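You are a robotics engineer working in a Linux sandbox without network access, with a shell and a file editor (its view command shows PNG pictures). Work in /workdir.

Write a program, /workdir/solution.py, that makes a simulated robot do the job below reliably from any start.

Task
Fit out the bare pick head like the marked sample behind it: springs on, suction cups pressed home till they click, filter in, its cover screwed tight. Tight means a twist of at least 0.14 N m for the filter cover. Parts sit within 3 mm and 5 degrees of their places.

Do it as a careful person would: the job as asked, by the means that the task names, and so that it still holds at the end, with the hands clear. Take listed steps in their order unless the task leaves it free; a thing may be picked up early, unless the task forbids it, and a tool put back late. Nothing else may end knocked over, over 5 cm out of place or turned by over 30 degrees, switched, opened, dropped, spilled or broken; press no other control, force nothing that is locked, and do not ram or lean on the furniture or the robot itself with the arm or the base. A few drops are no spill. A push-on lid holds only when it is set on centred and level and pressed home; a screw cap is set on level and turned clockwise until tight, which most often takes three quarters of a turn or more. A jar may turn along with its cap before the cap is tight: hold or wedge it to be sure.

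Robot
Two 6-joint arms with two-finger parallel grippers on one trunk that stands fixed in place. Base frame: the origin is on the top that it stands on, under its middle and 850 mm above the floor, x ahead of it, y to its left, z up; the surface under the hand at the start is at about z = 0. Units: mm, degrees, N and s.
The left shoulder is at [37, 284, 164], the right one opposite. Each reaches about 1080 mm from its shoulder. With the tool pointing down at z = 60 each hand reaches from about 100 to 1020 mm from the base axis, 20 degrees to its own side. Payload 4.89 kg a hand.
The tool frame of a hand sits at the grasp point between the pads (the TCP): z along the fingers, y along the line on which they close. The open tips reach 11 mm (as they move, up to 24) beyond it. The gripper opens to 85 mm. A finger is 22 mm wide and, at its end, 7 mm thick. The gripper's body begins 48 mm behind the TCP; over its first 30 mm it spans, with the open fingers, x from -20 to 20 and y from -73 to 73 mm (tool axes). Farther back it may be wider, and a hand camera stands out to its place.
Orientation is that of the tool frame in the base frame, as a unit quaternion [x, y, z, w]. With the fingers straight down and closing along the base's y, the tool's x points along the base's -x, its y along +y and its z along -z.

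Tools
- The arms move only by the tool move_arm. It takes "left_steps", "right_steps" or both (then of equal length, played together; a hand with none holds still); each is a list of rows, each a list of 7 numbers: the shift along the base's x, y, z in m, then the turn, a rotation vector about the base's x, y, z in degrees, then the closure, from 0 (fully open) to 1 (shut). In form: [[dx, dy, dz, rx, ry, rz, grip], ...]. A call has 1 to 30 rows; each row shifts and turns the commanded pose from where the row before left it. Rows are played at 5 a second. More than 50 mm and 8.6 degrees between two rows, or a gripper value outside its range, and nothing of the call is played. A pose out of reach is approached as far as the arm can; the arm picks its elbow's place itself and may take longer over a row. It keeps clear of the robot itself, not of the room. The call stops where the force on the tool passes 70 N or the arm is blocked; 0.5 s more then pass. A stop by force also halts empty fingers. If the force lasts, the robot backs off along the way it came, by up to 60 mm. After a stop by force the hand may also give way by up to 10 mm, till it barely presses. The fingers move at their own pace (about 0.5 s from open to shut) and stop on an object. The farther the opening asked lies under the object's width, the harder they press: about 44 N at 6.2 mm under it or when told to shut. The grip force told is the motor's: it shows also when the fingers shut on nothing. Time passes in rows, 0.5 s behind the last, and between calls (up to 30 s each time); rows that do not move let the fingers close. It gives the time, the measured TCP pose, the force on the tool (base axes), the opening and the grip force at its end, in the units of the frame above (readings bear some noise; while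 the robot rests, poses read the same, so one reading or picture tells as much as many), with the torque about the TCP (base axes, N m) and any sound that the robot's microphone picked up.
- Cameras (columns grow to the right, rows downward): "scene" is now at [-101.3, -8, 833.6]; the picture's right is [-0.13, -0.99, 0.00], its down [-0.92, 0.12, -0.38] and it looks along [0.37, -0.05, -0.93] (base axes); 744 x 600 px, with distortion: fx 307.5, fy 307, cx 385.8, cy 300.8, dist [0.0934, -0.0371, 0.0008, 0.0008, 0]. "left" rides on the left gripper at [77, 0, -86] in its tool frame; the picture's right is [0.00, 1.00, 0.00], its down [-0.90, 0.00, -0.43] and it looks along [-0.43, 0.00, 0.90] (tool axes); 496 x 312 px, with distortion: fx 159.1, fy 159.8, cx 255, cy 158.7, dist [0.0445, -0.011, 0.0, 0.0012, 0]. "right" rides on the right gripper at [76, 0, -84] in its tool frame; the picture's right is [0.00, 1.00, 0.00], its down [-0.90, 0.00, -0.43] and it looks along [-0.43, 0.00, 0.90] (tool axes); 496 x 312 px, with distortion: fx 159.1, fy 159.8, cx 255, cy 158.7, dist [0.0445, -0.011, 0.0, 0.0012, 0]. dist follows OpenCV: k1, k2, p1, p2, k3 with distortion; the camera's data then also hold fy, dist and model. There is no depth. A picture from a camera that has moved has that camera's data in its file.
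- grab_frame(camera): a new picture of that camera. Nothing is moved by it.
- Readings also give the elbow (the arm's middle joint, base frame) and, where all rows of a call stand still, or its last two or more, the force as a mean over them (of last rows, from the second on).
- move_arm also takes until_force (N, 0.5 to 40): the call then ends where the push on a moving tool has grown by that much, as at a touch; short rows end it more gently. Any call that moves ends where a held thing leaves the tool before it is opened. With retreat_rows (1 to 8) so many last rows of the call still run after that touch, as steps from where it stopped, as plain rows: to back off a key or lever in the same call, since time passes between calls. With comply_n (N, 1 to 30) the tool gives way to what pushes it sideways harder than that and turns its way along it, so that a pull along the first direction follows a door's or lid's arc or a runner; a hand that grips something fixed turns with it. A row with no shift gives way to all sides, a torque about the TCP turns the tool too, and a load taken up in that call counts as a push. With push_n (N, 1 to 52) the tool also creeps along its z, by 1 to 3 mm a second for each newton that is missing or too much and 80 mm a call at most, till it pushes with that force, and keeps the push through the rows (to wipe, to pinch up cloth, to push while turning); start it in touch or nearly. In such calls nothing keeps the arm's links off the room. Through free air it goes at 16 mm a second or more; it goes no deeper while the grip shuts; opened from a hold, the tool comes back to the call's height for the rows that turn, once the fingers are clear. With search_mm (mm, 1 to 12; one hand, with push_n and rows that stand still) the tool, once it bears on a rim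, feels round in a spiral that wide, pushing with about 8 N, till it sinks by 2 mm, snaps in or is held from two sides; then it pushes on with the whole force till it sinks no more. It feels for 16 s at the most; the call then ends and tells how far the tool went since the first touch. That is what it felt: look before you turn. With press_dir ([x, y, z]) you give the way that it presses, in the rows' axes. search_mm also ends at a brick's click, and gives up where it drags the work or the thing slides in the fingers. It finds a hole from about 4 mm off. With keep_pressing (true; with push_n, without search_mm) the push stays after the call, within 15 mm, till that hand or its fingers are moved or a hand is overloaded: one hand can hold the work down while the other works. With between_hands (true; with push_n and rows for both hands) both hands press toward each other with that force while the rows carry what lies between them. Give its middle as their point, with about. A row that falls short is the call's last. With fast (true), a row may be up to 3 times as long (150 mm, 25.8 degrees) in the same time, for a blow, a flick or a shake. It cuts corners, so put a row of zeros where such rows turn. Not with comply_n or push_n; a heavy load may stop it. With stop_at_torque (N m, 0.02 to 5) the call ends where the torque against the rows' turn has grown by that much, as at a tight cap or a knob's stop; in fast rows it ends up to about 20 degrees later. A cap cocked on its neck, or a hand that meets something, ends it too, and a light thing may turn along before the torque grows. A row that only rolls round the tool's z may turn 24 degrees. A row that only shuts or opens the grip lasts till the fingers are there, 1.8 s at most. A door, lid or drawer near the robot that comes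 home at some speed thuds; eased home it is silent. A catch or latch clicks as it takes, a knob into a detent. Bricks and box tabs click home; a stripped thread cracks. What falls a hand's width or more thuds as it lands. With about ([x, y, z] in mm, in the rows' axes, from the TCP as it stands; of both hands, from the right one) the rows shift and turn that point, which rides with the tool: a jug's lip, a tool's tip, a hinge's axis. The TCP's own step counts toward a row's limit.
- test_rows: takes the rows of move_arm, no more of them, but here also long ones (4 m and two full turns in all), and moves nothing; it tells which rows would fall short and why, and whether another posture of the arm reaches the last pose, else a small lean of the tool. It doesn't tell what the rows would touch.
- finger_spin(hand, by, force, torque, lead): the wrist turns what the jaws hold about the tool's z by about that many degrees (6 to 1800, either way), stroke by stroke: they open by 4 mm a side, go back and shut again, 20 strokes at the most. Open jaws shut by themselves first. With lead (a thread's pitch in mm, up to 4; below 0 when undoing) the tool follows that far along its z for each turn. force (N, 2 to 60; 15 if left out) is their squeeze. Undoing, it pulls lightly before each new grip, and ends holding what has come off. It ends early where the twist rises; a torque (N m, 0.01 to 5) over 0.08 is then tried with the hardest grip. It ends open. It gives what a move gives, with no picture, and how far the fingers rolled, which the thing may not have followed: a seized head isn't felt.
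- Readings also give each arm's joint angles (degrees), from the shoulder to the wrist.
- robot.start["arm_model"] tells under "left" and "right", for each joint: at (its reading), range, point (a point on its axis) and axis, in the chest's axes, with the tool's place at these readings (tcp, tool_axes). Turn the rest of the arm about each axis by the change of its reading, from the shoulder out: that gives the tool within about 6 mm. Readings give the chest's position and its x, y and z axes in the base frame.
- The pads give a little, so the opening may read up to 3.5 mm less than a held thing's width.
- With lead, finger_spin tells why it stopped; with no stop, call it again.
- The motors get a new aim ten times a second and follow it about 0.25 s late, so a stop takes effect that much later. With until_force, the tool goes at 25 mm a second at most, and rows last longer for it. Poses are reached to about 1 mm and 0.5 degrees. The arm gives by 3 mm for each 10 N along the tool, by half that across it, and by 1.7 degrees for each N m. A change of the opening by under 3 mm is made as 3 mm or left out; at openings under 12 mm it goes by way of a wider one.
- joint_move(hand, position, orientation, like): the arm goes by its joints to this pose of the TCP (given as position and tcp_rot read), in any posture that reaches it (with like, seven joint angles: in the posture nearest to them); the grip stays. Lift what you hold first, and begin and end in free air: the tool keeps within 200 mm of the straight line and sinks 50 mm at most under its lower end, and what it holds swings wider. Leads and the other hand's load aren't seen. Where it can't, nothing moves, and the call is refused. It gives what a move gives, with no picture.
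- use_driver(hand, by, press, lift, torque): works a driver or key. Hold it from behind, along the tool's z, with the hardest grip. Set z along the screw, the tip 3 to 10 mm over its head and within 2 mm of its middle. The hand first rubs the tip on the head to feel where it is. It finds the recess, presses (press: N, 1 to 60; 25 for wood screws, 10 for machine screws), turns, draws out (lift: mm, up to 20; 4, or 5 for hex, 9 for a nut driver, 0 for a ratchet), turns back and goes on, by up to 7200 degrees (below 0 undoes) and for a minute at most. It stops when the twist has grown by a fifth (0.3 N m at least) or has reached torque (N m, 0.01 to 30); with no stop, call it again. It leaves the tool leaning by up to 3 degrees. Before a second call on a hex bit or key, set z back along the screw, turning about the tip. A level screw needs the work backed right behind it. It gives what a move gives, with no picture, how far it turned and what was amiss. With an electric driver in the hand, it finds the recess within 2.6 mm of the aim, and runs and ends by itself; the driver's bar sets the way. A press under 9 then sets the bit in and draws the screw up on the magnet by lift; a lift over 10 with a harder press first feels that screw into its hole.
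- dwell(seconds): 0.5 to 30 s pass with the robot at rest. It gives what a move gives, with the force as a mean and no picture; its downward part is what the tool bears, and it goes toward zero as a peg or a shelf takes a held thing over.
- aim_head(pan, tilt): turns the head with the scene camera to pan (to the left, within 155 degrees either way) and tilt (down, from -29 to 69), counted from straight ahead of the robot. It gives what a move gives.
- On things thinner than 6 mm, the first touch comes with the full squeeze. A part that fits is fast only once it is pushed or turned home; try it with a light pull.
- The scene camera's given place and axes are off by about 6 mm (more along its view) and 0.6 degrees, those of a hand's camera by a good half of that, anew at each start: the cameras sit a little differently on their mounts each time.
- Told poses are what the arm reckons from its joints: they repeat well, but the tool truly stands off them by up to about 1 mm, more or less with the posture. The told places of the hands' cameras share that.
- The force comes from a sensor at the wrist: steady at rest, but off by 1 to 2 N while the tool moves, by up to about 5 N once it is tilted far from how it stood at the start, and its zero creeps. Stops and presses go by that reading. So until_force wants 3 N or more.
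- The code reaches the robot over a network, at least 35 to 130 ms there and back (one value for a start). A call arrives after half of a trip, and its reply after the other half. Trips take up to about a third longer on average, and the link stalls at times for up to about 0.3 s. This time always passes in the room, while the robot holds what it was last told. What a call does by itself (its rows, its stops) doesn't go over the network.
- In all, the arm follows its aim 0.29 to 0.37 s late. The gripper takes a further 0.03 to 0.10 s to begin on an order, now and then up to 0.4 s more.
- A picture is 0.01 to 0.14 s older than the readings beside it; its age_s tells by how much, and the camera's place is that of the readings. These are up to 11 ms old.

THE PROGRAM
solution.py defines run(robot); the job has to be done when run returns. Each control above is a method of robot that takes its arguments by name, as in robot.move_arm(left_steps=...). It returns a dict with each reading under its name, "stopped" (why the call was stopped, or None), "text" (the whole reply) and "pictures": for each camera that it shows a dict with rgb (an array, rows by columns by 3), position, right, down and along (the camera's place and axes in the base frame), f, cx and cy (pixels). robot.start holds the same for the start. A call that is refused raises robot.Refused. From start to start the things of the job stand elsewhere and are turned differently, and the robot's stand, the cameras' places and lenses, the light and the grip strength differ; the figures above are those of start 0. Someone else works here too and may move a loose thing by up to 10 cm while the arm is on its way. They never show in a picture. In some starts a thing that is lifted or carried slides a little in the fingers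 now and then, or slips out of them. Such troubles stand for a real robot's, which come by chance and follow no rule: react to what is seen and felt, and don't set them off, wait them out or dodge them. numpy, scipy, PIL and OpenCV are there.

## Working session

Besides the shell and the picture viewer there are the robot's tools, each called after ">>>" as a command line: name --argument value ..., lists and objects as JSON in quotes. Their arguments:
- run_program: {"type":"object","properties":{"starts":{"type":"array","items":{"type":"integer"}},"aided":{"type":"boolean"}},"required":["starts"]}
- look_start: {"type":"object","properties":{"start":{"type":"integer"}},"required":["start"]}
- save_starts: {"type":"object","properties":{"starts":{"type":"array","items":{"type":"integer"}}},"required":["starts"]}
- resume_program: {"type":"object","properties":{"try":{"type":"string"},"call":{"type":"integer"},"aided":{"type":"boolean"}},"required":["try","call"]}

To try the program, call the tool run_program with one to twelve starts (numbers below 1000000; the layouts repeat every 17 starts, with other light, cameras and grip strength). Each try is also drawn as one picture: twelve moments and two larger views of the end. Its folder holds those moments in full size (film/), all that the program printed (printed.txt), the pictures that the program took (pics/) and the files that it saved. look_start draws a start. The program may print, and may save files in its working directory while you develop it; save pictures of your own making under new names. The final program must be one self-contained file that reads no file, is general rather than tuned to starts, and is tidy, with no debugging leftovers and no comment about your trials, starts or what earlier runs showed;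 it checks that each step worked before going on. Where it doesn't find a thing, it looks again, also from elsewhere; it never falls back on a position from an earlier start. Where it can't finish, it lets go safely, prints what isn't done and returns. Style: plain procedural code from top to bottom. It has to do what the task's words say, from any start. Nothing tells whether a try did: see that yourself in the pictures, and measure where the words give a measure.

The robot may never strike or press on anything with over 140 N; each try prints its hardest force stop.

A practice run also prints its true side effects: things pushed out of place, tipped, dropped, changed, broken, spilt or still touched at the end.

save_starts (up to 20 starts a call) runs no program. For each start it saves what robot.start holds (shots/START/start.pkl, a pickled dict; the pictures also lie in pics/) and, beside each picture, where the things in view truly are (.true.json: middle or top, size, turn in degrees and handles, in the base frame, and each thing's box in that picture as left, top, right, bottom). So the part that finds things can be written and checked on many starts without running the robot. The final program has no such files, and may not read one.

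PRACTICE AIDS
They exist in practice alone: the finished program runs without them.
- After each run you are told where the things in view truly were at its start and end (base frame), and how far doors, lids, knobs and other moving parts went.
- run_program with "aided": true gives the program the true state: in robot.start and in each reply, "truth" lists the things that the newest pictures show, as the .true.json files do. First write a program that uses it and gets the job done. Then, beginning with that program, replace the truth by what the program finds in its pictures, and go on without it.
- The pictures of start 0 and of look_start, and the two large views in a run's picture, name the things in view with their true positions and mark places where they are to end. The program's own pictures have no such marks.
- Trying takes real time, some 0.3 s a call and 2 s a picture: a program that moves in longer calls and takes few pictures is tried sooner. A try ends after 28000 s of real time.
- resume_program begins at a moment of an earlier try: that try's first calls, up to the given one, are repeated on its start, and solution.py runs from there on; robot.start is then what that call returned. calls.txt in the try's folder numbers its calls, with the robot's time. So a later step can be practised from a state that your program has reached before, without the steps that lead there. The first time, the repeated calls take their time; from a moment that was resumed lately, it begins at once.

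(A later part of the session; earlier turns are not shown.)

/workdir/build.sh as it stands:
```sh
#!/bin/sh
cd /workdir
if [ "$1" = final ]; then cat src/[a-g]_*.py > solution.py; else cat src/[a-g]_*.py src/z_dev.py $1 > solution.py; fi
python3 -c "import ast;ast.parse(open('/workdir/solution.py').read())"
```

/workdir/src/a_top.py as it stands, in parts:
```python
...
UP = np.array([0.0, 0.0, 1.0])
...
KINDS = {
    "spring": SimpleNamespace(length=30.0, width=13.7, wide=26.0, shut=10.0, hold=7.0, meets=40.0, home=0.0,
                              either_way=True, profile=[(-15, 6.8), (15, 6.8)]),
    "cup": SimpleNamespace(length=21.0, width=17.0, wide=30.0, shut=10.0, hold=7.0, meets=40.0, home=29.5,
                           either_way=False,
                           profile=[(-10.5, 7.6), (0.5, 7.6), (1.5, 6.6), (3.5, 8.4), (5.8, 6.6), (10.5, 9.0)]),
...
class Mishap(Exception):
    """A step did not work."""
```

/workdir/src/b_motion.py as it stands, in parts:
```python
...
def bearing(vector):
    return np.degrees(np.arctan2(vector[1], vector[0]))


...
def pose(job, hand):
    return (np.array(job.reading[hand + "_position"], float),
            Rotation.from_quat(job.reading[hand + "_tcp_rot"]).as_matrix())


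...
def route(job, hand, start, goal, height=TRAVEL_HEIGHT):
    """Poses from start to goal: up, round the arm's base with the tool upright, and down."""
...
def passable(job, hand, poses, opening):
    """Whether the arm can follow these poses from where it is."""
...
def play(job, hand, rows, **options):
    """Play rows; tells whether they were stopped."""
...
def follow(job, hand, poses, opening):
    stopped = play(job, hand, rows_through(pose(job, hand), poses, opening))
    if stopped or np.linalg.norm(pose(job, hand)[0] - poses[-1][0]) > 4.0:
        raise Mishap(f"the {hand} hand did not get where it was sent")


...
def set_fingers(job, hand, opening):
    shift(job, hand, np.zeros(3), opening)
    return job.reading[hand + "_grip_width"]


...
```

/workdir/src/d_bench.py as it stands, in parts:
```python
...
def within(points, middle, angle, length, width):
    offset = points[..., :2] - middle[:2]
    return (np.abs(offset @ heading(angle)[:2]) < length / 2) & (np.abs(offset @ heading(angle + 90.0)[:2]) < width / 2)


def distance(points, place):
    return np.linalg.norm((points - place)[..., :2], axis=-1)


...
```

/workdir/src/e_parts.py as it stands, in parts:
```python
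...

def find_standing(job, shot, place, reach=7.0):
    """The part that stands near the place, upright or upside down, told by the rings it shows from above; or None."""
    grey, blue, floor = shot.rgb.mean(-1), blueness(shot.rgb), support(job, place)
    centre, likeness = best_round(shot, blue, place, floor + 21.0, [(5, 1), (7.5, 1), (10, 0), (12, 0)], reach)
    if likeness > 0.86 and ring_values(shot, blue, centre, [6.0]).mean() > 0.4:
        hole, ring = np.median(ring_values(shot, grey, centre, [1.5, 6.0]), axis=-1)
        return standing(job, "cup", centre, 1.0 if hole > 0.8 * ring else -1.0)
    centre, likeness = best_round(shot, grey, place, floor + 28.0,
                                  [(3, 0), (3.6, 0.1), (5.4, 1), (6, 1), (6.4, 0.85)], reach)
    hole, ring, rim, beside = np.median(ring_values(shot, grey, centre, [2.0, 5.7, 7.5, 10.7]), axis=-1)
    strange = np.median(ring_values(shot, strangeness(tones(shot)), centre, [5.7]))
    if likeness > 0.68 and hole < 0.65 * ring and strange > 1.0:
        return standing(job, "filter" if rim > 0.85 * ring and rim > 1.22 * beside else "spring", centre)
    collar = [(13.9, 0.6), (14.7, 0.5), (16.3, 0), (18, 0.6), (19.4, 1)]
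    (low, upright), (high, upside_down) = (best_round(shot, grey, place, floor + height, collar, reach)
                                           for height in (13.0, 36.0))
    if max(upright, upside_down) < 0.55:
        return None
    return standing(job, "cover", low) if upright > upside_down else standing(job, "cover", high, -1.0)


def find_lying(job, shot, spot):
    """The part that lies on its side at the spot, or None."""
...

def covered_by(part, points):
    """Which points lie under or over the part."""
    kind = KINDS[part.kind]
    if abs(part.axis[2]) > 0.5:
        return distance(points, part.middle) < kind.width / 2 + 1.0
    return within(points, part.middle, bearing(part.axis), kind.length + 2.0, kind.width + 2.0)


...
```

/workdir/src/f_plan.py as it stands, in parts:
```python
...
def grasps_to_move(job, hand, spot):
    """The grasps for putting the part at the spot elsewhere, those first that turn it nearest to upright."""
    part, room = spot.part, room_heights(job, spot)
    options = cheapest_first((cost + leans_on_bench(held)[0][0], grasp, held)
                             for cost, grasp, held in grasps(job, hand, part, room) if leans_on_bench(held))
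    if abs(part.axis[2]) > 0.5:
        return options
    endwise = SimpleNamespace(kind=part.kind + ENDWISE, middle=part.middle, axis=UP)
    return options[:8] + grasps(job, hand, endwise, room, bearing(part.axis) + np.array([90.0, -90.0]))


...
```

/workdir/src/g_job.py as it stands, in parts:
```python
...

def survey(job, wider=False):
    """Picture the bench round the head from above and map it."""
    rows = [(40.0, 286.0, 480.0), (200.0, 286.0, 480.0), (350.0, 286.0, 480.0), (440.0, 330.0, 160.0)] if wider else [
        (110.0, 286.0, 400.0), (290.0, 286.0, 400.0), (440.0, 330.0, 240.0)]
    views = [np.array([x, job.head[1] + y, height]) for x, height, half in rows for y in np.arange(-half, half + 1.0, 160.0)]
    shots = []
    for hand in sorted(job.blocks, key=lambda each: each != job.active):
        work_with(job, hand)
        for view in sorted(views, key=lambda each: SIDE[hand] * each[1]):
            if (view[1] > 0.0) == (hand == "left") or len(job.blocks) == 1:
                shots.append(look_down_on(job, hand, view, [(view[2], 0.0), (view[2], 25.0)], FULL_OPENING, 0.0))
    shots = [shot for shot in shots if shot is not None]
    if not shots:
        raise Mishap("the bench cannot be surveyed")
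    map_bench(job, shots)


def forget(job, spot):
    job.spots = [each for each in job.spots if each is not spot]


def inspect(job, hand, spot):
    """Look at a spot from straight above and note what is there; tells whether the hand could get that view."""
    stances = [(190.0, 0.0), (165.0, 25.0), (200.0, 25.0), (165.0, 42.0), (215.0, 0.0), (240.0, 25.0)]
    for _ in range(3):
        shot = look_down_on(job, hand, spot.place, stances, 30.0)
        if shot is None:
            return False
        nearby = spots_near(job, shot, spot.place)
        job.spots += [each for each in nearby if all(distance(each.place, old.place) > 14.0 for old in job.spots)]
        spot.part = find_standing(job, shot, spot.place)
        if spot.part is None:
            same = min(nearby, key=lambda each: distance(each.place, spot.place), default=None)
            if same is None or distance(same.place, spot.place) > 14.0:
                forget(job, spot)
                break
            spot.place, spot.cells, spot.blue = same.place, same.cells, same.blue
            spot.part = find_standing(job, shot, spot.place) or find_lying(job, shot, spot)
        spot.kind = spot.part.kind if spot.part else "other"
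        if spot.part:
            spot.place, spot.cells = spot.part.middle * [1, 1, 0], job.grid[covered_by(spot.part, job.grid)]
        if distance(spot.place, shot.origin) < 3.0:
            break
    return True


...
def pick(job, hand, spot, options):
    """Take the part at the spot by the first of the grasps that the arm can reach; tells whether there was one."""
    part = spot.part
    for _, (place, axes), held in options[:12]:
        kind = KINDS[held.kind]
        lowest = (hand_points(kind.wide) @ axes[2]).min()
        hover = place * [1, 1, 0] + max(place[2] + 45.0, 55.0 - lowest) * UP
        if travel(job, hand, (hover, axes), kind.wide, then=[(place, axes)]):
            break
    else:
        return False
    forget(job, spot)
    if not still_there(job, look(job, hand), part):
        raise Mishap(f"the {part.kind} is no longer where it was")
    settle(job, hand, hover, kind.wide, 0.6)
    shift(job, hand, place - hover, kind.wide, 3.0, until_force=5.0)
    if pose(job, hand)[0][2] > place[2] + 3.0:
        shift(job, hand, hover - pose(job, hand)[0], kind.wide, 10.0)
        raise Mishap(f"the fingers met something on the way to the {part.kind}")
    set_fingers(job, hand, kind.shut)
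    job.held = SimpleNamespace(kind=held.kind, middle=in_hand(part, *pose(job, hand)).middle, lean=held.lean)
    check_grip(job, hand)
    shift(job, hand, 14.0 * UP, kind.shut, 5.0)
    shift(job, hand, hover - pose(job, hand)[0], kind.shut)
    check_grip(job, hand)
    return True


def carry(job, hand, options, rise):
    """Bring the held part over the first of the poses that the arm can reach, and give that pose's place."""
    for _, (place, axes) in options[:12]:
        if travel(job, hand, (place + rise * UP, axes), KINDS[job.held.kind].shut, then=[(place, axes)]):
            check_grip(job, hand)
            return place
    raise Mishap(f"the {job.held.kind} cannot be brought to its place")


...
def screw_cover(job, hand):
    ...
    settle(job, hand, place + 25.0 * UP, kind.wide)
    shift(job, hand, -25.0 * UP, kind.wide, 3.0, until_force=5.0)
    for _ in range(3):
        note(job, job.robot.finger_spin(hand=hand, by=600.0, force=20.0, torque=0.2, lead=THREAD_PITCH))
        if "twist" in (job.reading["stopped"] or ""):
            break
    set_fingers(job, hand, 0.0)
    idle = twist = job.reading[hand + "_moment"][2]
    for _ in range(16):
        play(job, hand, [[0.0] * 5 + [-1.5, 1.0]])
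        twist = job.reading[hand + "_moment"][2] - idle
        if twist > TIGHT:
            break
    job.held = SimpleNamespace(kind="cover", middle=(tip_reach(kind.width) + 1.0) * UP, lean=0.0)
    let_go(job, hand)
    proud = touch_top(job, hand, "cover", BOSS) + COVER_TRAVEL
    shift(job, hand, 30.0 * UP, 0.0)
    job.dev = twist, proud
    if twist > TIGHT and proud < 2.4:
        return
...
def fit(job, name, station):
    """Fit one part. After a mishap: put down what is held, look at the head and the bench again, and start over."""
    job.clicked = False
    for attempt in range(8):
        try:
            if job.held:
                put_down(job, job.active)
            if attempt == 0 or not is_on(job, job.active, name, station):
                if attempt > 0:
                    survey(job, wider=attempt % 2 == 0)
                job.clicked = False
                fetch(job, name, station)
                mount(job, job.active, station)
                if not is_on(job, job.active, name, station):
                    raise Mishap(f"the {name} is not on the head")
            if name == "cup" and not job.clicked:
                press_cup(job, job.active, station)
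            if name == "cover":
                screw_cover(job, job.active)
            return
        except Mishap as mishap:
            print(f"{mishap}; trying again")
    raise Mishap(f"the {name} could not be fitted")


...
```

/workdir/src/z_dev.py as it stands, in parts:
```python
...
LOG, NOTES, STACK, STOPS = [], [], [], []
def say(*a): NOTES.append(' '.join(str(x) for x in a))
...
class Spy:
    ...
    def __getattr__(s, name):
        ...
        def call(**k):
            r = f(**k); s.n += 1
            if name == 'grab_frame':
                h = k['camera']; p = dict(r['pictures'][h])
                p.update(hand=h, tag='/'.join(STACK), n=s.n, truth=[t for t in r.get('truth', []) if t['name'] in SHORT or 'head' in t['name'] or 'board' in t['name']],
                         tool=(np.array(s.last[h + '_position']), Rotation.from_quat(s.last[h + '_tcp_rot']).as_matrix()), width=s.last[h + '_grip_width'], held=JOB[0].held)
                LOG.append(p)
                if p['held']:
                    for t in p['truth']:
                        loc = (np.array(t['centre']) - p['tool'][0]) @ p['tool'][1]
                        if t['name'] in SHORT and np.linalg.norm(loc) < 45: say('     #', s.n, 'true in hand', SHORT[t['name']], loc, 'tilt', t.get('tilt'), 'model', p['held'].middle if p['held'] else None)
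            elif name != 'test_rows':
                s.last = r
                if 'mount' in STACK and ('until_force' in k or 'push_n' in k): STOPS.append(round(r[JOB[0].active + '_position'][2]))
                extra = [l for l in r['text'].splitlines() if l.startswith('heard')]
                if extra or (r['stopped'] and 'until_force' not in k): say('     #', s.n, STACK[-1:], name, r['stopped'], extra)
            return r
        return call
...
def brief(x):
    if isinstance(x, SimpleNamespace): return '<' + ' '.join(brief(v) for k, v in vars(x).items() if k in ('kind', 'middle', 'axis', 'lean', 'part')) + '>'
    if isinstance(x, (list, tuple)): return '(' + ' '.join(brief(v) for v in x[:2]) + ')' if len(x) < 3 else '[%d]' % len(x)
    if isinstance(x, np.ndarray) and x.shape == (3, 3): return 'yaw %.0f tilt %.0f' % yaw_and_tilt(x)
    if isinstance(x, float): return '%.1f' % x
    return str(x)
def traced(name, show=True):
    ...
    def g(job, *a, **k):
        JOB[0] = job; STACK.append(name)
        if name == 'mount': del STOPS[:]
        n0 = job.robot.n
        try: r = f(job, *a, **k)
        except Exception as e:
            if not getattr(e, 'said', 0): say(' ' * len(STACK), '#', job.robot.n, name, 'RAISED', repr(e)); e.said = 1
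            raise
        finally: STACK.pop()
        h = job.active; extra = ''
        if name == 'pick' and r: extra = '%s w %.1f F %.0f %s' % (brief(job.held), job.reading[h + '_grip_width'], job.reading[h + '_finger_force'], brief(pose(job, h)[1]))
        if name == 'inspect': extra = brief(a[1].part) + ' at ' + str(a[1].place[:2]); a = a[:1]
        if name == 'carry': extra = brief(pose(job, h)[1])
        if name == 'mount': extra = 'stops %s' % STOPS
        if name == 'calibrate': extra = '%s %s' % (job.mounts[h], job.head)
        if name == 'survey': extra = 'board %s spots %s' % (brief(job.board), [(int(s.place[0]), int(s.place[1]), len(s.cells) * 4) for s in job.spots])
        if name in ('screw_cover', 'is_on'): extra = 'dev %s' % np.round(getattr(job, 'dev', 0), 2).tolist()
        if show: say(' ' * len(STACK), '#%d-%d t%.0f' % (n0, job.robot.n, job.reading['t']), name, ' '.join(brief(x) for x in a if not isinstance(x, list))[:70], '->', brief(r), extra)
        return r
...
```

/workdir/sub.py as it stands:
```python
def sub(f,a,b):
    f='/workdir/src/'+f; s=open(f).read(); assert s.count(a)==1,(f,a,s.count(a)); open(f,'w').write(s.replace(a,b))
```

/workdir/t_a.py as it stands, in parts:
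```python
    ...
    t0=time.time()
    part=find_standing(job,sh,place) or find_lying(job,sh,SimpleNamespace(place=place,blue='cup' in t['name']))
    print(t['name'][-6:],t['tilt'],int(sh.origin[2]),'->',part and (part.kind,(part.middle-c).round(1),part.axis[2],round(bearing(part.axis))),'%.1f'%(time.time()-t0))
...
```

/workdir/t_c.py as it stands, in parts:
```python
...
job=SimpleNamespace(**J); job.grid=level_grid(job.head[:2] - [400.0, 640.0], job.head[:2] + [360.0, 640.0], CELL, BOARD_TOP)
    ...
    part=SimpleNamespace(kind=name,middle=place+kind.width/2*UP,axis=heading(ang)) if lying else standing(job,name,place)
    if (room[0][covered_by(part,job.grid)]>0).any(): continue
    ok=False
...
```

View /workdir/view/a.png

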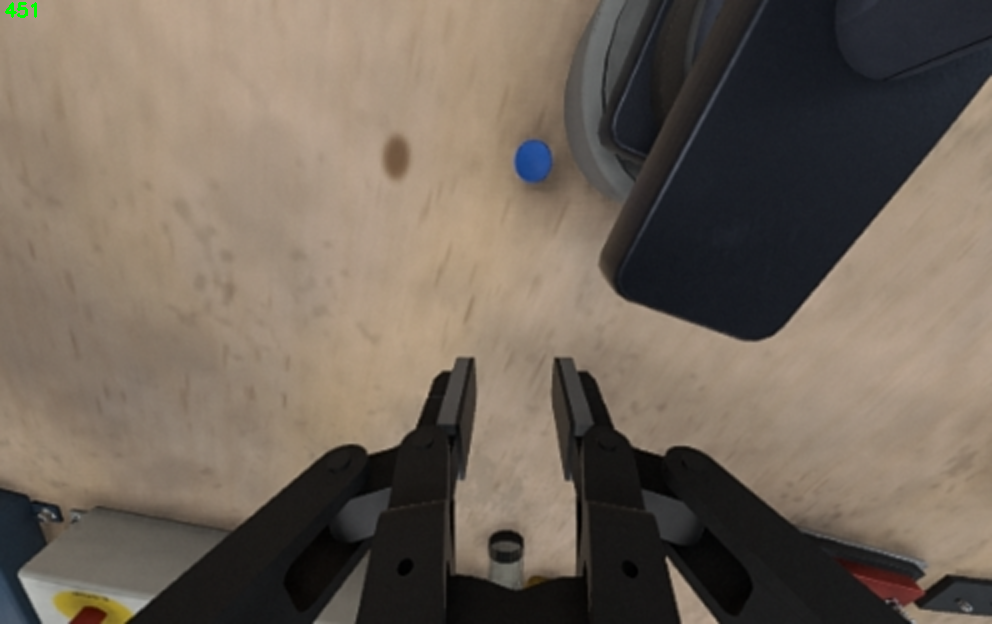

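```bash
cd /workdir && python - <<'E'
from sub import sub
sub('g_job.py','''        spot.part = find_standing(job, shot, spot.place)
        if spot.part is None:
            same = min(nearby, key=lambda each: distance(each.place, spot.place), default=None)
            if same is None or distance(same.place, spot.place) > 14.0:
                forget(job, spot)
                break
            spot.place, spot.cells, spot.blue = same.place, same.cells, same.blue
            spot.part = find_standing(job, shot, spot.place) or find_lying(job, shot, spot)
        spot.kind = spot.part.kind if spot.part else "other"
        if spot.part:
            spot.place, spot.cells = spot.part.middle * [1, 1, 0], job.grid[covered_by(spot.part, job.grid)]
''','''        spot.part = find_standing(job, shot, spot.place, 7.0)
        if spot.part is None:
            same = min(nearby, key=lambda each: distance(each.place, spot.place), default=None)
            if same is None or distance(same.place, spot.place) > 14.0:
                forget(job, spot)
                break
            spot.place, spot.cells, spot.blue = same.place, same.cells, same.blue
            spot.part = find_standing(job, shot, spot.place, 14.0) or find_lying(job, shot, spot)
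        spot.kind = spot.part.kind if spot.part else "other"
        if spot.part:
            spot.place, spot.cells = spot.part.middle * [1, 1, 0], job.grid[covered_by(spot.part, job.grid, 1.0)]
            job.tall[covered_by(spot.part, job.grid, 7.0)] = 0.0
''')
sub('e_parts.py','def find_standing(job, shot, place, reach=7.0):','def find_standing(job, shot, place, reach):')
sub('e_parts.py','''def covered_by(part, points):
    """Which points lie under or over the part."""
    kind = KINDS[part.kind]
    if abs(part.axis[2]) > 0.5:
        return distance(points, part.middle) < kind.width / 2 + 1.0
    return within(points, part.middle, bearing(part.axis), kind.length + 2.0, kind.width + 2.0)
''','''def covered_by(part, points, margin):
    """Which points lie under or over the part."""
    kind = KINDS[part.kind]
    if abs(part.axis[2]) > 0.5:
        return distance(points, part.middle) < kind.width / 2 + margin
    return within(points, part.middle, bearing(part.axis), kind.length + 2 * margin, kind.width + 2 * margin)
''')
sub('g_job.py','''def survey(job, wider=False):
    """Picture the bench round the head from above and map it."""
    rows = [(40.0, 286.0, 480.0), (200.0, 286.0, 480.0), (350.0, 286.0, 480.0), (440.0, 330.0, 160.0)] if wider else [
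        (110.0, 286.0, 400.0), (290.0, 286.0, 400.0), (440.0, 330.0, 240.0)]
    views = [np.array([x, job.head[1] + y, height]) for x, height, half in rows for y in np.arange(-half, half + 1.0, 160.0)]
''','''def survey(job, attempt=0):
    """Picture the bench round the head from above and map it; later attempts look farther and from other places."""
    rows = [(110.0, 286.0, 400.0), (290.0, 286.0, 400.0), (440.0, 330.0, 240.0)]
    if attempt > 1:
        rows = [(40.0 + 30.0 * (attempt % 2), 286.0, 480.0), (200.0, 286.0, 480.0), (350.0, 286.0, 480.0), rows[2]]
    middle = job.head[1] + (0.0, 0.0, 0.0, 50.0, -50.0)[attempt % 5]
    views = [np.array([x, middle + y, height]) for x, height, half in rows for y in np.arange(-half, half + 1.0, 160.0)]
''')
sub('g_job.py','survey(job, wider=attempt % 2 == 0)','survey(job, attempt)')
sub('g_job.py','''    for _, (place, axes), held in options[:12]:''','''    for _, (place, axes), held in options[:40]:''')
sub('g_job.py','''    for _, (place, axes) in options[:12]:''','''    for _, (place, axes) in options[:40]:''')
sub('f_plan.py','options[:8] + grasps','options[:25] + grasps')
sub('g_job.py','''    for _ in range(16):
        play(job, hand, [[0.0] * 5 + [-1.5, 1.0]])
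        twist = job.reading[hand + "_moment"][2] - idle
''','''    job.dev2 = []
    for _ in range(40):
        play(job, hand, [[0.0] * 5 + [-0.6, 1.0]])
        twist = job.reading[hand + "_moment"][2] - idle
        job.dev2.append(round(twist, 2))
''')
sub('z_dev.py',"""extra = 'dev %s' % np.round(getattr(job, 'dev', 0), 2).tolist()""","""extra = 'dev %s %s' % (np.round(getattr(job, 'dev', 0), 2).tolist(), getattr(job, 'dev2', '') if name != 'is_on' else '')""")
sub('z_dev.py',"""                extra = [l for l in r['text'].splitlines() if l.startswith('heard')]
""","""                extra = [l for l in r['text'].splitlines() if l.startswith('heard')]
                if name == 'finger_spin': say('SPIN', r['stopped'], [l for l in r['text'].splitlines() if not l.startswith(('left', 'right', 'chest', 'head', 't:'))])
""")
E
sed -i 's/find_standing(job,sh,place)/find_standing(job,sh,place,14)/g' t_a.py; sed -i 's/covered_by(part,job.grid)/covered_by(part,job.grid,1)/' t_c.py;  python t_a.py | cut -c1-100| awk '{print $1,$2,$3,$6,$7}' | sort | uniq -c; ./build.sh
```

```text
      1 136 1   
      1 BAD 16 spindle namespace(kind='spring', middle=array([207.3
      1 cover 180 161 array([-1.4, -0.2,
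      1 cover 180 161 array([1.2, 0.4,
      1 cover 180 192 array([-1.4, 0.2,
      1 cover 180 192 array([1. ,
      1 cover 90 161 array([ 3.4,
      1 cover 90 192 array([ 3.4,
      4 on cup 86 ('cup', array([
      2 on cup 86 ('cup', array([-0.1,
      2 on cup 87 ('cup', array([
      1 spring 90 160 array([-0.1, 1.1,
      1 spring 90 191 array([-0.1, 1.1,
      1 tridge 180 160 array([ 0.7,
      1 tridge 180 160 array([-0.6, 0.
      1 tridge 180 190 array([-0.3, -0.1,
      1 tridge 180 191 array([0.9, 0.2,
      1 tridge 90 160 array([ 0.6,
      1 tridge 90 161 array([ 0.6,
      1 tridge 90 189 array([ 0.6,
      1 tridge 90 192 array([-0.8, 0.4,
```

```bash
cd /workdir && cat > drop_test.py <<'E'

_carry = carry
DROPS = {}
def carry(job, hand, options, rise):
    if not DROPS:
        DROPS['rng'] = np.random.default_rng(int(abs(job.robot.start['pictures']['left']['rgb'].astype(int).sum())) % 100000)
        DROPS['left'] = {'spring': 0.2, 'cup': 0.4, 'filter': 0.5, 'cover': 0.5}; DROPS['n'] = 0
    rng = DROPS['rng']
    if 'mount' in STACK and job.held.kind in DROPS['left'] and DROPS['n'] < 3 and rng.random() < DROPS['left'][job.held.kind]:
        DROPS['left'].pop(job.held.kind); DROPS['n'] += 1
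        kind = KINDS[job.held.kind]
        for _, (place, axes) in options[:12]:
            poses = route(job, hand, pose(job, hand), (place + rise * UP, axes))
            if passable(job, hand, poses, kind.shut):
                follow(job, hand, poses[:max(1, int(len(poses) * rng.uniform(0, 0.8)))], kind.shut)
                say('DROP', job.held.kind, 'at', pose(job, hand)[0])
                set_fingers(job, hand, kind.width + 6); job.robot.dwell(seconds=1.5); set_fingers(job, hand, kind.shut)
                raise Mishap('dropped')
    return _carry(job, hand, options, rise)
E
./build.sh drop_test.py
```

```text
(no output)
```

>>> run_program --starts '[29,58,59,60,61,62]' --aided true

```text
start 29: the program ran to its end; ended at 640 s after 430 calls; force stops 0; side effects: none; picture: runs/023_start29/film.png
truly, at the start (base frame, mm): spindle spring middle [277.0, 654.0, 15.0], turned -159.0 degrees; spindle spring middle [269.0, 541.0, 23.0], turned -82.0 degrees; spindle spring middle [338.0, 392.0, 15.0], turned 104.0 degrees; filter cartridge middle [123.0, 685.0, 13.0], turned -32.0 degrees; suction cup middle [355.0, 229.0, 10.0], turned -175.0 degrees; suction cup middle [364.0, 120.0, 10.0], turned -115.0 degrees; suction cup middle [110.0, 4.0, 10.0], turned 95.0 degrees; filter cover middle [362.0, 45.0, 19.0], turned -145.0 degrees; start button middle [462.0, 5.0, 62.0], slid to -0.0 (shut 0.0, open 4.0); main switch middle [528.0, 5.0, 66.0], turned to 90.0 degrees (shut 0.0, open 90.0); stop button middle [462.0, -75.0, 62.0], slid to -0.0 (shut 0.0, open 4.0); speed dial middle [528.0, -75.0, 66.0], turned to 0.0 degrees (shut -60.0, open 60.0); zero button middle [462.0, -155.0, 62.0], slid to -0.0 (shut 0.0,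 open 4.0); direction switch middle [528.0, -155.0, 66.0], turned to 45.0 degrees (shut -45.0, open 45.0); tarnished contact middle [438.0, 111.0, 5.0], turned 86.0 degrees; tarnished contact middle [430.0, 143.0, 5.0], turned -90.0 degrees
truly, at the end (base frame, mm): spindle spring middle [275.0, 326.0, 43.0], turned -174.0 degrees; spindle spring middle [275.0, 378.0, 43.0], turned -84.0 degrees; spindle spring middle [275.0, 274.0, 43.0], turned 13.0 degrees; filter cartridge middle [274.0, 222.0, 48.0], turned 152.0 degrees; suction cup middle [275.0, 274.0, 68.0], turned 140.0 degrees; suction cup middle [275.0, 378.0, 68.0], turned -54.0 degrees; suction cup middle [275.0, 326.0, 68.0], turned -149.0 degrees; filter cover middle [275.0, 222.0, 47.0], turned -158.0 degrees; steel parts dish middle [260.0, -840.0, 21.0], turned -90.0 degrees; parts scale tare button middle [394.0, -695.0, 19.0], slid to -0.0 (shut 0.0, open 2.0); peg board middle [269.0, 541.0, 9.0], turned -82.0 degrees
truly, parts that move: start button slides from 0 (shut) to 4 (open) mm: -0 at the start, -0 to -0 on the way, -0 at the end; main switch turns from 0 (shut) to 90 (open) degrees: 90 at the start, 90 to 90 on the way, 90 at the end; stop button slides from 0 (shut) to 4 (open) mm: -0 at the start, -0 to -0 on the way, -0 at the end; speed dial turns from -60 (shut) to 60 (open) degrees: 0 at the start, 0 to 0 on the way, 0 at the end; zero button slides from 0 (shut) to 4 (open) mm: -0 at the start, -0 to -0 on the way, -0 at the end; direction switch turns from -45 (shut) to 45 (open) degrees: 45 at the start, 45 to 45 on the way, 45 at the end; parts scale tare button slides from 0 (shut) to 2 (open) mm: -0 at the start, -0 to -0 on the way, -0 at the end; emergency stop slides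 from 0 (shut) to 8 (open) mm: 0 at the start, 0 to 0 on the way, 0 at the end
dropped; trying again
the cup is not in the fingers; trying again

start 58: the program ran to its end; ended at 835 s after 675 calls; force stops 0; side effects: none; picture: runs/023_start58/film.png
truly, at the start (base frame, mm): spindle spring middle [253.0, 354.0, 15.0], turned 110.0 degrees; spindle spring middle [295.0, 236.0, 23.0], turned -74.0 degrees; spindle spring middle [316.0, 151.0, 7.0], turned 16.0 degrees; filter cartridge middle [183.0, 227.0, 13.0], turned 169.0 degrees; suction cup middle [159.0, -126.0, 10.0], turned -59.0 degrees; suction cup middle [259.0, -260.0, 10.0], turned 42.0 degrees; filter cover middle [332.0, -207.0, 19.0], turned -99.0 degrees; main switch middle [528.0, -295.0, 66.0], turned to 90.0 degrees (shut 0.0, open 90.0); start button middle [462.0, -295.0, 62.0], slid to -0.0 (shut 0.0, open 4.0); tarnished contact middle [465.0, -125.0, 5.0], turned 80.0 degrees; yellow rework tray middle [450.0, -140.0, 14.0], turned -90.0 degrees; tarnished contact middle [438.0, -189.0, 5.0], turned 86.0 degrees; tarnished contact middle [465.0, -91.0, 5.0], turned -95.0 degrees; tarnished contact middle [430.0, -157.0, 5.0], turned -90.0 degrees; copper contact middle [500.0, 354.0, 5.0], turned 81.0 degrees; copper contact middle [500.0, 388.0, 5.0], turned -95.0 degrees
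truly, at the end (base frame, mm): spindle spring middle [253.0, 354.0, 15.0], turned 110.0 degrees; spindle spring middle [295.0, 236.0, 23.0], turned -80.0 degrees; spindle spring middle [358.0, 78.0, 7.0], turned -159.0 degrees; filter cartridge middle [183.0, 227.0, 13.0], turned 169.0 degrees; suction cup middle [159.0, -126.0, 10.0], turned -59.0 degrees; suction cup middle [259.0, -260.0, 10.0], turned 42.0 degrees; suction cup middle [89.0, -263.0, 10.0], turned -85.0 degrees; filter cover middle [332.0, -207.0, 19.0], turned -99.0 degrees; emergency stop middle [460.0, -560.0, 78.0], slid to 0.0 (shut 0.0, open 8.0); parts scale tare button middle [394.0, -995.0, 19.0], slid to -0.0 (shut 0.0, open 2.0)
truly, parts that move: main switch turns from 0 (shut) to 90 (open) degrees: 90 at the start, 90 to 90 on the way, 90 at the end; start button slides from 0 (shut) to 4 (open) mm: -0 at the start, -0 to -0 on the way, -0 at the end; emergency stop slides from 0 (shut) to 8 (open) mm: 0 at the start, 0 to 0 on the way, 0 at the end; stop button slides from 0 (shut) to 4 (open) mm: -0 at the start, -0 to -0 on the way, -0 at the end; speed dial turns from -60 (shut) to 60 (open) degrees: 0 at the start, 0 to 0 on the way, 0 at the end; direction switch turns from -45 (shut) to 45 (open) degrees: 45 at the start, 45 to 45 on the way, 45 at the end; zero button slides from 0 (shut) to 4 (open) mm: -0 at the start, -0 to -0 on the way, -0 at the end; hood lamp switch turns from 0 (shut) to 90 (open) degrees: 90 at the start, 90 to 90 on the way, 90 at the end
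dropped; trying again
the spring is not in the fingers; trying again
the right hand did not get where it was sent; trying again
the left hand did not get where it was sent; trying again
the spring is not in the fingers; trying again
no spring is to be seen within reach; trying again
no spring is to be seen within reach; trying again
no spring is to be seen within reach; trying again
Stopped: the spring could not be fitted. Not fitted: spring, spring, spring, cup, cup, cup, filter, cover.

start 59: the program ran to its end; ended at 738 s after 503 calls; force stops 0; side effects: none; picture: runs/023_start59/film.png
truly, at the start (base frame, mm): spindle spring middle [192.0, 263.0, 15.0], turned 158.0 degrees; spindle spring middle [179.0, 153.0, 23.0], turned -74.0 degrees; spindle spring middle [184.0, 101.0, 23.0], turned 10.0 degrees; filter cartridge middle [266.0, 317.0, 13.0], turned -126.0 degrees; suction cup middle [306.0, -218.0, 10.0], turned -68.0 degrees; suction cup middle [97.0, -180.0, 10.0], turned -72.0 degrees; suction cup middle [240.0, -239.0, 10.0], turned -101.0 degrees; filter cover middle [166.0, -189.0, 19.0], turned 68.0 degrees; main switch middle [528.0, -295.0, 66.0], turned to 90.0 degrees (shut 0.0, open 90.0); speed dial middle [528.0, -375.0, 66.0], turned to 0.0 degrees (shut -60.0, open 60.0); start button middle [462.0, -295.0, 62.0], slid to -0.0 (shut 0.0, open 4.0); stop button middle [462.0, -375.0, 62.0], slid to -0.0 (shut 0.0, open 4.0); black plastic tray middle [731.0, 50.0, 11.0], turned -91.0 degrees; direction switch middle [528.0, -455.0, 66.0], turned to 45.0 degrees (shut -45.0, open 45.0); copper contact middle [500.0, 354.0, 5.0], turned 81.0 degrees; copper contact middle [470.0, 354.0, 5.0], turned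 97.0 degrees
truly, at the end (base frame, mm): spindle spring middle [275.0, -26.0, 43.0], turned -108.0 degrees; spindle spring middle [275.0, 26.0, 43.0], turned -90.0 degrees; spindle spring middle [275.0, 78.0, 43.0], turned -6.0 degrees; filter cartridge middle [274.0, -78.0, 48.0], turned 157.0 degrees; suction cup middle [275.0, 26.0, 68.0], turned -31.0 degrees; suction cup middle [275.0, 78.0, 68.0], turned -61.0 degrees; suction cup middle [275.0, -26.0, 68.0], turned -51.0 degrees; filter cover middle [275.0, -78.0, 47.0], turned 84.0 degrees; emergency stop middle [460.0, -560.0, 78.0], slid to 0.0 (shut 0.0, open 8.0); parts scale tare button middle [394.0, -995.0, 19.0], slid to -0.0 (shut 0.0, open 2.0)
truly, parts that move: main switch turns from 0 (shut) to 90 (open) degrees: 90 at the start, 90 to 90 on the way, 90 at the end; speed dial turns from -60 (shut) to 60 (open) degrees: 0 at the start, 0 to 0 on the way, 0 at the end; start button slides from 0 (shut) to 4 (open) mm: -0 at the start, -0 to -0 on the way, -0 at the end; stop button slides from 0 (shut) to 4 (open) mm: -0 at the start, -0 to -0 on the way, -0 at the end; direction switch turns from -45 (shut) to 45 (open) degrees: 45 at the start, 45 to 45 on the way, 45 at the end; emergency stop slides from 0 (shut) to 8 (open) mm: 0 at the start, 0 to 0 on the way, 0 at the end; zero button slides from 0 (shut) to 4 (open) mm: -0 at the start, -0 to -0 on the way, -0 at the end; hood lamp switch turns from 0 (shut) to 90 (open) degrees: 90 at the start, 90 to 90 on the way, 90 at the end
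dropped; trying again
the filter is not in the fingers; trying again
the cover is not on the head; trying again
no cover is to be seen within reach; trying again

start 60: the program ran to its end; ended at 1653 s after 1281 calls; force stops 0; side effects: none; picture: runs/023_start60/film.png
truly, at the start (base frame, mm): spindle spring middle [303.0, 339.0, 23.0], turned -21.0 degrees; spindle spring middle [311.0, 292.0, 23.0], turned -104.0 degrees; spindle spring middle [299.0, 248.0, 23.0], turned -104.0 degrees; filter cartridge middle [154.0, 132.0, 13.0], turned -140.0 degrees; suction cup middle [179.0, -7.0, 10.0], turned -94.0 degrees; suction cup middle [191.0, -197.0, 10.0], turned -68.0 degrees; suction cup middle [190.0, -115.0, 10.0], turned -111.0 degrees; filter cover middle [283.0, -167.0, 19.0], turned -100.0 degrees; blue parts tray middle [470.0, 455.0, 14.0], turned -90.0 degrees; copper contact middle [440.0, 471.0, 5.0], turned 86.0 degrees; copper contact middle [470.0, 471.0, 5.0], turned 85.0 degrees; copper contact middle [440.0, 440.0, 5.0], turned -92.0 degrees; copper contact middle [470.0, 439.0, 5.0], turned -81.0 degrees; copper contact middle [440.0, 503.0, 5.0], turned -84.0 degrees; copper contact middle [470.0, 506.0, 5.0], turned -80.0 degrees; copper contact middle [500.0, 471.0, 5.0], turned 81.0 degrees
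truly, at the end (base frame, mm): spindle spring middle [276.0, 23.0, 43.0], turned -126.0 degrees; spindle spring middle [276.0, 128.0, 43.0], turned 163.0 degrees; spindle spring middle [276.0, 75.0, 43.0], turned -101.0 degrees; filter cartridge middle [276.0, -28.0, 48.0], turned -160.0 degrees; suction cup middle [275.0, 24.0, 68.0], turned -96.0 degrees; suction cup middle [275.0, 128.0, 68.0], turned -45.0 degrees; suction cup middle [275.0, 76.0, 68.0], turned -119.0 degrees; filter cover middle [275.0, -28.0, 52.0], turned -87.0 degrees; parts scale tare button middle [394.0, -945.0, 19.0], slid to -0.0 (shut 0.0, open 2.0); parts scale middle [480.0, -890.0, 9.0], turned -90.0 degrees
truly, parts that move: start button slides from 0 (shut) to 4 (open) mm: -0 at the start, -0 to -0 on the way, -0 at the end; main switch turns from 0 (shut) to 90 (open) degrees: 90 at the start, 90 to 90 on the way, 90 at the end; stop button slides from 0 (shut) to 4 (open) mm: -0 at the start, -0 to -0 on the way, -0 at the end; speed dial turns from -60 (shut) to 60 (open) degrees: 0 at the start, 0 to 0 on the way, 0 at the end; zero button slides from 0 (shut) to 4 (open) mm: -0 at the start, -0 to -0 on the way, -0 at the end; direction switch turns from -45 (shut) to 45 (open) degrees: 45 at the start, 45 to 45 on the way, 45 at the end; emergency stop slides from 0 (shut) to 8 (open) mm: 0 at the start, 0 to 0 on the way, 0 at the end; hood lamp switch turns from 0 (shut) to 90 (open) degrees: 90 at the start, 90 to 90 on the way, 90 at the end
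dropped; trying again
the spring is not in the fingers; trying again
the spring is not in the fingers; trying again
dropped; trying again
the filter is not in the fingers; trying again
the cover is not on the head; trying again
no cover is to be seen within reach; trying again
no cover is to be seen within reach; trying again
no cover is to be seen within reach; trying again
no cover is to be seen within reach; trying again
no cover is to be seen within reach; trying again
no cover is to be seen within reach; trying again
no cover is to be seen within reach; trying again
Stopped: the cover could not be fitted. Not fitted: cover.

start 61: the program ran to its end; ended at 754 s after 521 calls; force stops 0; side effects: none; picture: runs/023_start61/film.png
truly, at the start (base frame, mm): spindle spring middle [203.0, 246.0, 15.0], turned -108.0 degrees; spindle spring middle [290.0, 269.0, 23.0], turned -90.0 degrees; spindle spring middle [289.0, 224.0, 23.0], turned -90.0 degrees; filter cartridge middle [51.0, 109.0, 13.0], turned 48.0 degrees; suction cup middle [348.0, -201.0, 10.0], turned -104.0 degrees; suction cup middle [91.0, -106.0, 10.0], turned 2.0 degrees; suction cup middle [271.0, -241.0, 10.0], turned -127.0 degrees; filter cover middle [352.0, -147.0, 19.0], turned -65.0 degrees; main switch middle [528.0, -295.0, 66.0], turned to 90.0 degrees (shut 0.0, open 90.0); start button middle [462.0, -295.0, 62.0], slid to -0.0 (shut 0.0, open 4.0); speed dial middle [528.0, -375.0, 66.0], turned to 0.0 degrees (shut -60.0, open 60.0); stop button middle [462.0, -375.0, 62.0], slid to -0.0 (shut 0.0, open 4.0); direction switch middle [528.0, -455.0, 66.0], turned to 45.0 degrees (shut -45.0, open 45.0); tarnished contact middle [438.0, -189.0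, 5.0], turned 86.0 degrees; zero button middle [462.0, -455.0, 62.0], slid to -0.0 (shut 0.0, open 4.0); yellow rework tray middle [450.0, -140.0, 14.0], turned -90.0 degrees
truly, at the end (base frame, mm): spindle spring middle [275.0, -27.0, 43.0], turned -18.0 degrees; spindle spring middle [275.0, 25.0, 43.0], turned -151.0 degrees; spindle spring middle [275.0, 77.0, 43.0], turned -134.0 degrees; filter cartridge middle [275.0, -79.0, 48.0], turned 78.0 degrees; suction cup middle [275.0, 26.0, 68.0], turned 148.0 degrees; suction cup middle [275.0, -26.0, 68.0], turned -16.0 degrees; suction cup middle [275.0, 78.0, 68.0], turned -94.0 degrees; filter cover middle [275.0, -78.0, 47.0], turned -35.0 degrees; emergency stop middle [460.0, -560.0, 78.0], slid to 0.0 (shut 0.0, open 8.0); parts scale tare button middle [394.0, -995.0, 19.0], slid to -0.0 (shut 0.0, open 2.0)
truly, parts that move: main switch turns from 0 (shut) to 90 (open) degrees: 90 at the start, 90 to 90 on the way, 90 at the end; start button slides from 0 (shut) to 4 (open) mm: -0 at the start, -0 to -0 on the way, -0 at the end; speed dial turns from -60 (shut) to 60 (open) degrees: 0 at the start, 0 to 0 on the way, 0 at the end; stop button slides from 0 (shut) to 4 (open) mm: -0 at the start, -0 to -0 on the way, -0 at the end; direction switch turns from -45 (shut) to 45 (open) degrees: 45 at the start, 45 to 45 on the way, 45 at the end; zero button slides from 0 (shut) to 4 (open) mm: -0 at the start, -0 to -0 on the way, -0 at the end; emergency stop slides from 0 (shut) to 8 (open) mm: 0 at the start, 0 to 0 on the way, 0 at the end; hood lamp switch turns from 0 (shut) to 90 (open) degrees: 90 at the start, 90 to 90 on the way, 90 at the end
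dropped; trying again
the cup is not in the fingers; trying again

start 62: the program ran to its end; ended at 944 s after 634 calls; force stops 0; side effects: none; picture: runs/023_start62/film.png
truly, at the start (base frame, mm): spindle spring middle [239.0, 421.0, 7.0], turned 28.0 degrees; spindle spring middle [271.0, 335.0, 23.0], turned -60.0 degrees; spindle spring middle [294.0, 296.0, 23.0], turned -60.0 degrees; filter cartridge middle [83.0, 265.0, 13.0], turned 22.0 degrees; suction cup middle [197.0, 33.0, 10.0], turned -53.0 degrees; suction cup middle [334.0, -179.0, 10.0], turned -81.0 degrees; suction cup middle [93.0, -142.0, 10.0], turned 44.0 degrees; filter cover middle [292.0, -114.0, 19.0], turned -112.0 degrees; tarnished contact middle [465.0, 9.0, 5.0], turned -95.0 degrees; tarnished contact middle [465.0, -25.0, 5.0], turned 80.0 degrees; yellow rework tray middle [450.0, -40.0, 14.0], turned -90.0 degrees; tarnished contact middle [430.0, -57.0, 5.0], turned -90.0 degrees; bare pick head middle [275.0, 100.0, 37.0], turned -90.0 degrees; tarnished contact middle [438.0, -89.0, 5.0], turned 86.0 degrees; copper contact middle [440.0, 490.0, 5.0], turned -92.0 degrees; copper contact middle [440.0, 521.0, 5.0], turned 86.0 degrees
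truly, at the end (base frame, mm): spindle spring middle [274.0, 74.0, 43.0], turned -175.0 degrees; spindle spring middle [275.0, 126.0, 43.0], turned -149.0 degrees; spindle spring middle [275.0, 178.0, 43.0], turned -105.0 degrees; filter cartridge middle [275.0, 22.0, 48.0], turned 65.0 degrees; suction cup middle [275.0, 178.0, 68.0], turned -50.0 degrees; suction cup middle [275.0, 74.0, 68.0], turned -38.0 degrees; suction cup middle [275.0, 126.0, 68.0], turned -106.0 degrees; filter cover middle [275.0, 22.0, 47.0], turned -92.0 degrees; parts scale tare button middle [394.0, -895.0, 19.0], slid to -0.0 (shut 0.0, open 2.0); steel parts dish middle [260.0, -1040.0, 21.0], turned -90.0 degrees; parts scale middle [480.0, -840.0, 9.0], turned -90.0 degrees
truly, parts that move: start button slides from 0 (shut) to 4 (open) mm: -0 at the start, -0 to -0 on the way, -0 at the end; main switch turns from 0 (shut) to 90 (open) degrees: 90 at the start, 90 to 90 on the way, 90 at the end; stop button slides from 0 (shut) to 4 (open) mm: -0 at the start, -0 to -0 on the way, -0 at the end; speed dial turns from -60 (shut) to 60 (open) degrees: 0 at the start, 0 to 0 on the way, 0 at the end; direction switch turns from -45 (shut) to 45 (open) degrees: 45 at the start, 45 to 45 on the way, 45 at the end; zero button slides from 0 (shut) to 4 (open) mm: -0 at the start, -0 to -0 on the way, -0 at the end; emergency stop slides from 0 (shut) to 8 (open) mm: 0 at the start, 0 to 0 on the way, 0 at the end; hood lamp switch turns from 0 (shut) to 90 (open) degrees: 90 at the start, 90 to 90 on the way, 90 at the end
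dropped; trying again
the cup is not in the fingers; trying again
dropped; trying again
the cover is not in the fingers; trying again
```

```bash
cd /workdir && cat > b.sh <<'E'
#!/bin/sh
python brief.py $1 | grep -v "inspect .* None" | grep -v "^   [0-9]* . [a-z]* ([-0-9,]*) up 1 tilt [-0-9]* w [0-9.]* | \[[0-9, ]*\] | on True" | grep -v "^   SPIN\|   survey\|^    | on False" | cut -c1-250 | awk '/fetch RAISED/{c++; if(c>2) next} /==/{c=0} {print}'
E
chmod +x b.sh; ./b.sh 023; grep -h SPIN runs/023_start29/notes.txt runs/023_start61/notes.txt | cut -c1-700
```

```text
== runs/023_start29
   83 l spring (268,540) up 1 tilt -0 w 13.3 | ERR [-0.6, 0.3, 10.3] tilt 1 | [78] | on True -0.09000000357627869
   173 l cup (109,4) up 1 tilt -0 w 13.6
   DROP cup at [158.9  26.1 150.2]
   # 185 ['mount'] move_arm None ['heard: thud']
   # 187 mount RAISED Mishap('dropped')
   # 190 put_down RAISED Mishap('the cup is not in the fingers')
   #392-428 t635 screw_cover left -> None dev [0.29, 0.4] [0.17, 0.19, 0.25, 0.21, 0.27, 0.26, 0.24, 0.26, 0.27, 0.26, 0.25, 0.28, 0.29]
== runs/023_start58
   102 l spring (295,236) up 1 tilt -0 w 14.0
   DROP spring at [295.2 237.1 149.8]
   # 112 ['mount'] move_arm None ['heard: thud']
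   # 114 mount RAISED Mishap('dropped')
   # 117 put_down RAISED Mishap('the spring is not in the fingers')
   264 l spring (316,149) up 0 tilt -5 w 14.0
   # 277 ['carry'] move_arm stopped in row 16 (left hand): the held thing left the tool; the commanded pose is now the measured one []
   # 277 carry RAISED Mishap('the left hand did not get where it was sent')
   # 280 put_down RAISED Mishap('the spring is not in the fingers')
   # 421 fetch RAISED Mishap('no spring is to be seen within reach')
   # 544 fetch RAISED Mishap('no spring is to be seen within reach')
== runs/023_start59
   215 r cup (305,-218) up 1 tilt 0 w 13.5 | ERR [0.2, -0.5, 4.6] tilt 0 | [94, 92] | on True 0.5299999713897705
   266 l filter (266,317) up 1 tilt 12 w 17.3
   DROP filter at [269.3 318.2 115.5]
   # 278 mount RAISED Mishap('dropped')
   # 281 put_down RAISED Mishap('the filter is not in the fingers')
   382 r cover (166,-189) up 1 tilt -0 w 32.4 | [76] | on False -1.0099999904632568
   # 465 fetch RAISED Mishap('no cover is to be seen within reach')
    | on True -0.800000011920929
   #468-500 t730 screw_cover left -> None dev [0.29, 0.7] [0.19, 0.26, 0.22, 0.26, 0.26, 0.25, 0.25, 0.27, 0.29]
== runs/023_start60
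   166 l spring (303,339) up 1 tilt 0 w 13.2
   DROP spring at [350.  302.3 150.1]
   # 176 ['mount'] move_arm None ['heard: thud']
   # 178 mount RAISED Mishap('dropped')
   # 181 put_down RAISED Mishap('the spring is not in the fingers')
   #278-285 t358 pick right <spring <spring [352.8 280.5   6.8] [-0.2  1.   0. ]>> -> True <spring held by its ends [-1.9  0.  22.7] -12.0> w 29.5 F 22 yaw 10 tilt 12
    | put down
   # 306 pick RAISED Mishap('the spring is not in the fingers')
   396 r spring (113,-2) up 0 tilt 15 w 13.2 | put down
   416 l spring (124,54) up 0 tilt -19 w 14.0 | [56, 52] | on True -0.20999999344348907
   532 l filter (154,132) up 1 tilt -0 w 18.0
   DROP filter at [153.8 131.8 114.5]
   # 544 mount RAISED Mishap('dropped')
   # 547 put_down RAISED Mishap('the filter is not in the fingers')
   656 r cover (284,-168) up 1 tilt -0 w 32.0 | [76] | on False -0.949999988079071
   # 741 fetch RAISED Mishap('no cover is to be seen within reach')
   # 832 fetch RAISED Mishap('no cover is to be seen within reach')
== runs/023_start61
   188 r cup (348,-200) up 1 tilt -0 w 13.2
   DROP cup at [ 347.3 -200.4  149.9]
   # 198 ['mount'] move_arm None ['heard: thud']
   # 200 mount RAISED Mishap('dropped')
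   # 203 put_down RAISED Mishap('the cup is not in the fingers')
   312 r cup (218,-141) up 0 tilt -0 w 13.6 | put down
   332 l cup (174,1) up 0 tilt -25 w 13.2 | put down
   378 r cup (90,-105) up 1 tilt 0 w 13.6 | ERR [1.8, 0.5, -0.5] tilt 1 | [97, 88] | on True 0.5699999928474426
   #463-519 t748 screw_cover right -> None dev [0.33, 0.6] [0.17, 0.25, 0.24, 0.24, 0.26, 0.26, 0.26, 0.28, 0.23, 0.27, 0.26, 0.27, 0.25, 0.26, 0.28, 0.27, 0.27, 0.27, 0.28, 0.24, 0.25, 0.24, 0.23, 0.23, 0.2, 0.21, 0.19, 0.15, 0.13, 0.17, 0.23, 0.23,
== runs/023_start62
   171 l spring (239,420) up 0 tilt -30 w 14.1 | [56, 54] | on True -0.05000000074505806
   206 r cup (93,-143) up 1 tilt -0 w 12.8
   DROP cup at [  93.4 -143.3  149.8]
   # 224 ['mount'] move_arm None ['heard: thud']
   # 226 mount RAISED Mishap('dropped')
   # 229 put_down RAISED Mishap('the cup is not in the fingers')
   340 r cup (143,-61) up 0 tilt 65 w 12.8 | put down
   454 r cover (293,-115) up 1 tilt 0 w 32.3
   DROP cover at [ 291.9 -115.3  119.3]
   # 466 mount RAISED Mishap('dropped')
   # 469 put_down RAISED Mishap('the cover is not in the fingers')
   548 r cover (308,-138) up 0 tilt -25 w 32.3 | put down
   #593-632 t938 screw_cover left -> None dev [0.53, 0.8] [0.21, 0.23, 0.24, 0.24, 0.25, 0.27, 0.28, 0.26, 0.26, 0.27, 0.27, 0.27, 0.27, 0.25, 0.27, 0.27, 0.53]
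SPIN None ['fingers rolled: 600.0', 'strokes: 5']
SPIN the twist at the wrist rose to the torque asked for ['fingers rolled: 467.0', 'strokes: 5', 'stopped: the twist at the wrist rose to the torque asked for']
SPIN None ['fingers rolled: 600.0', 'strokes: 5']
SPIN the twist at the wrist rose to the torque asked for ['fingers rolled: 452.0', 'strokes: 5', 'stopped: the twist at the wrist rose to the torque asked for']
```

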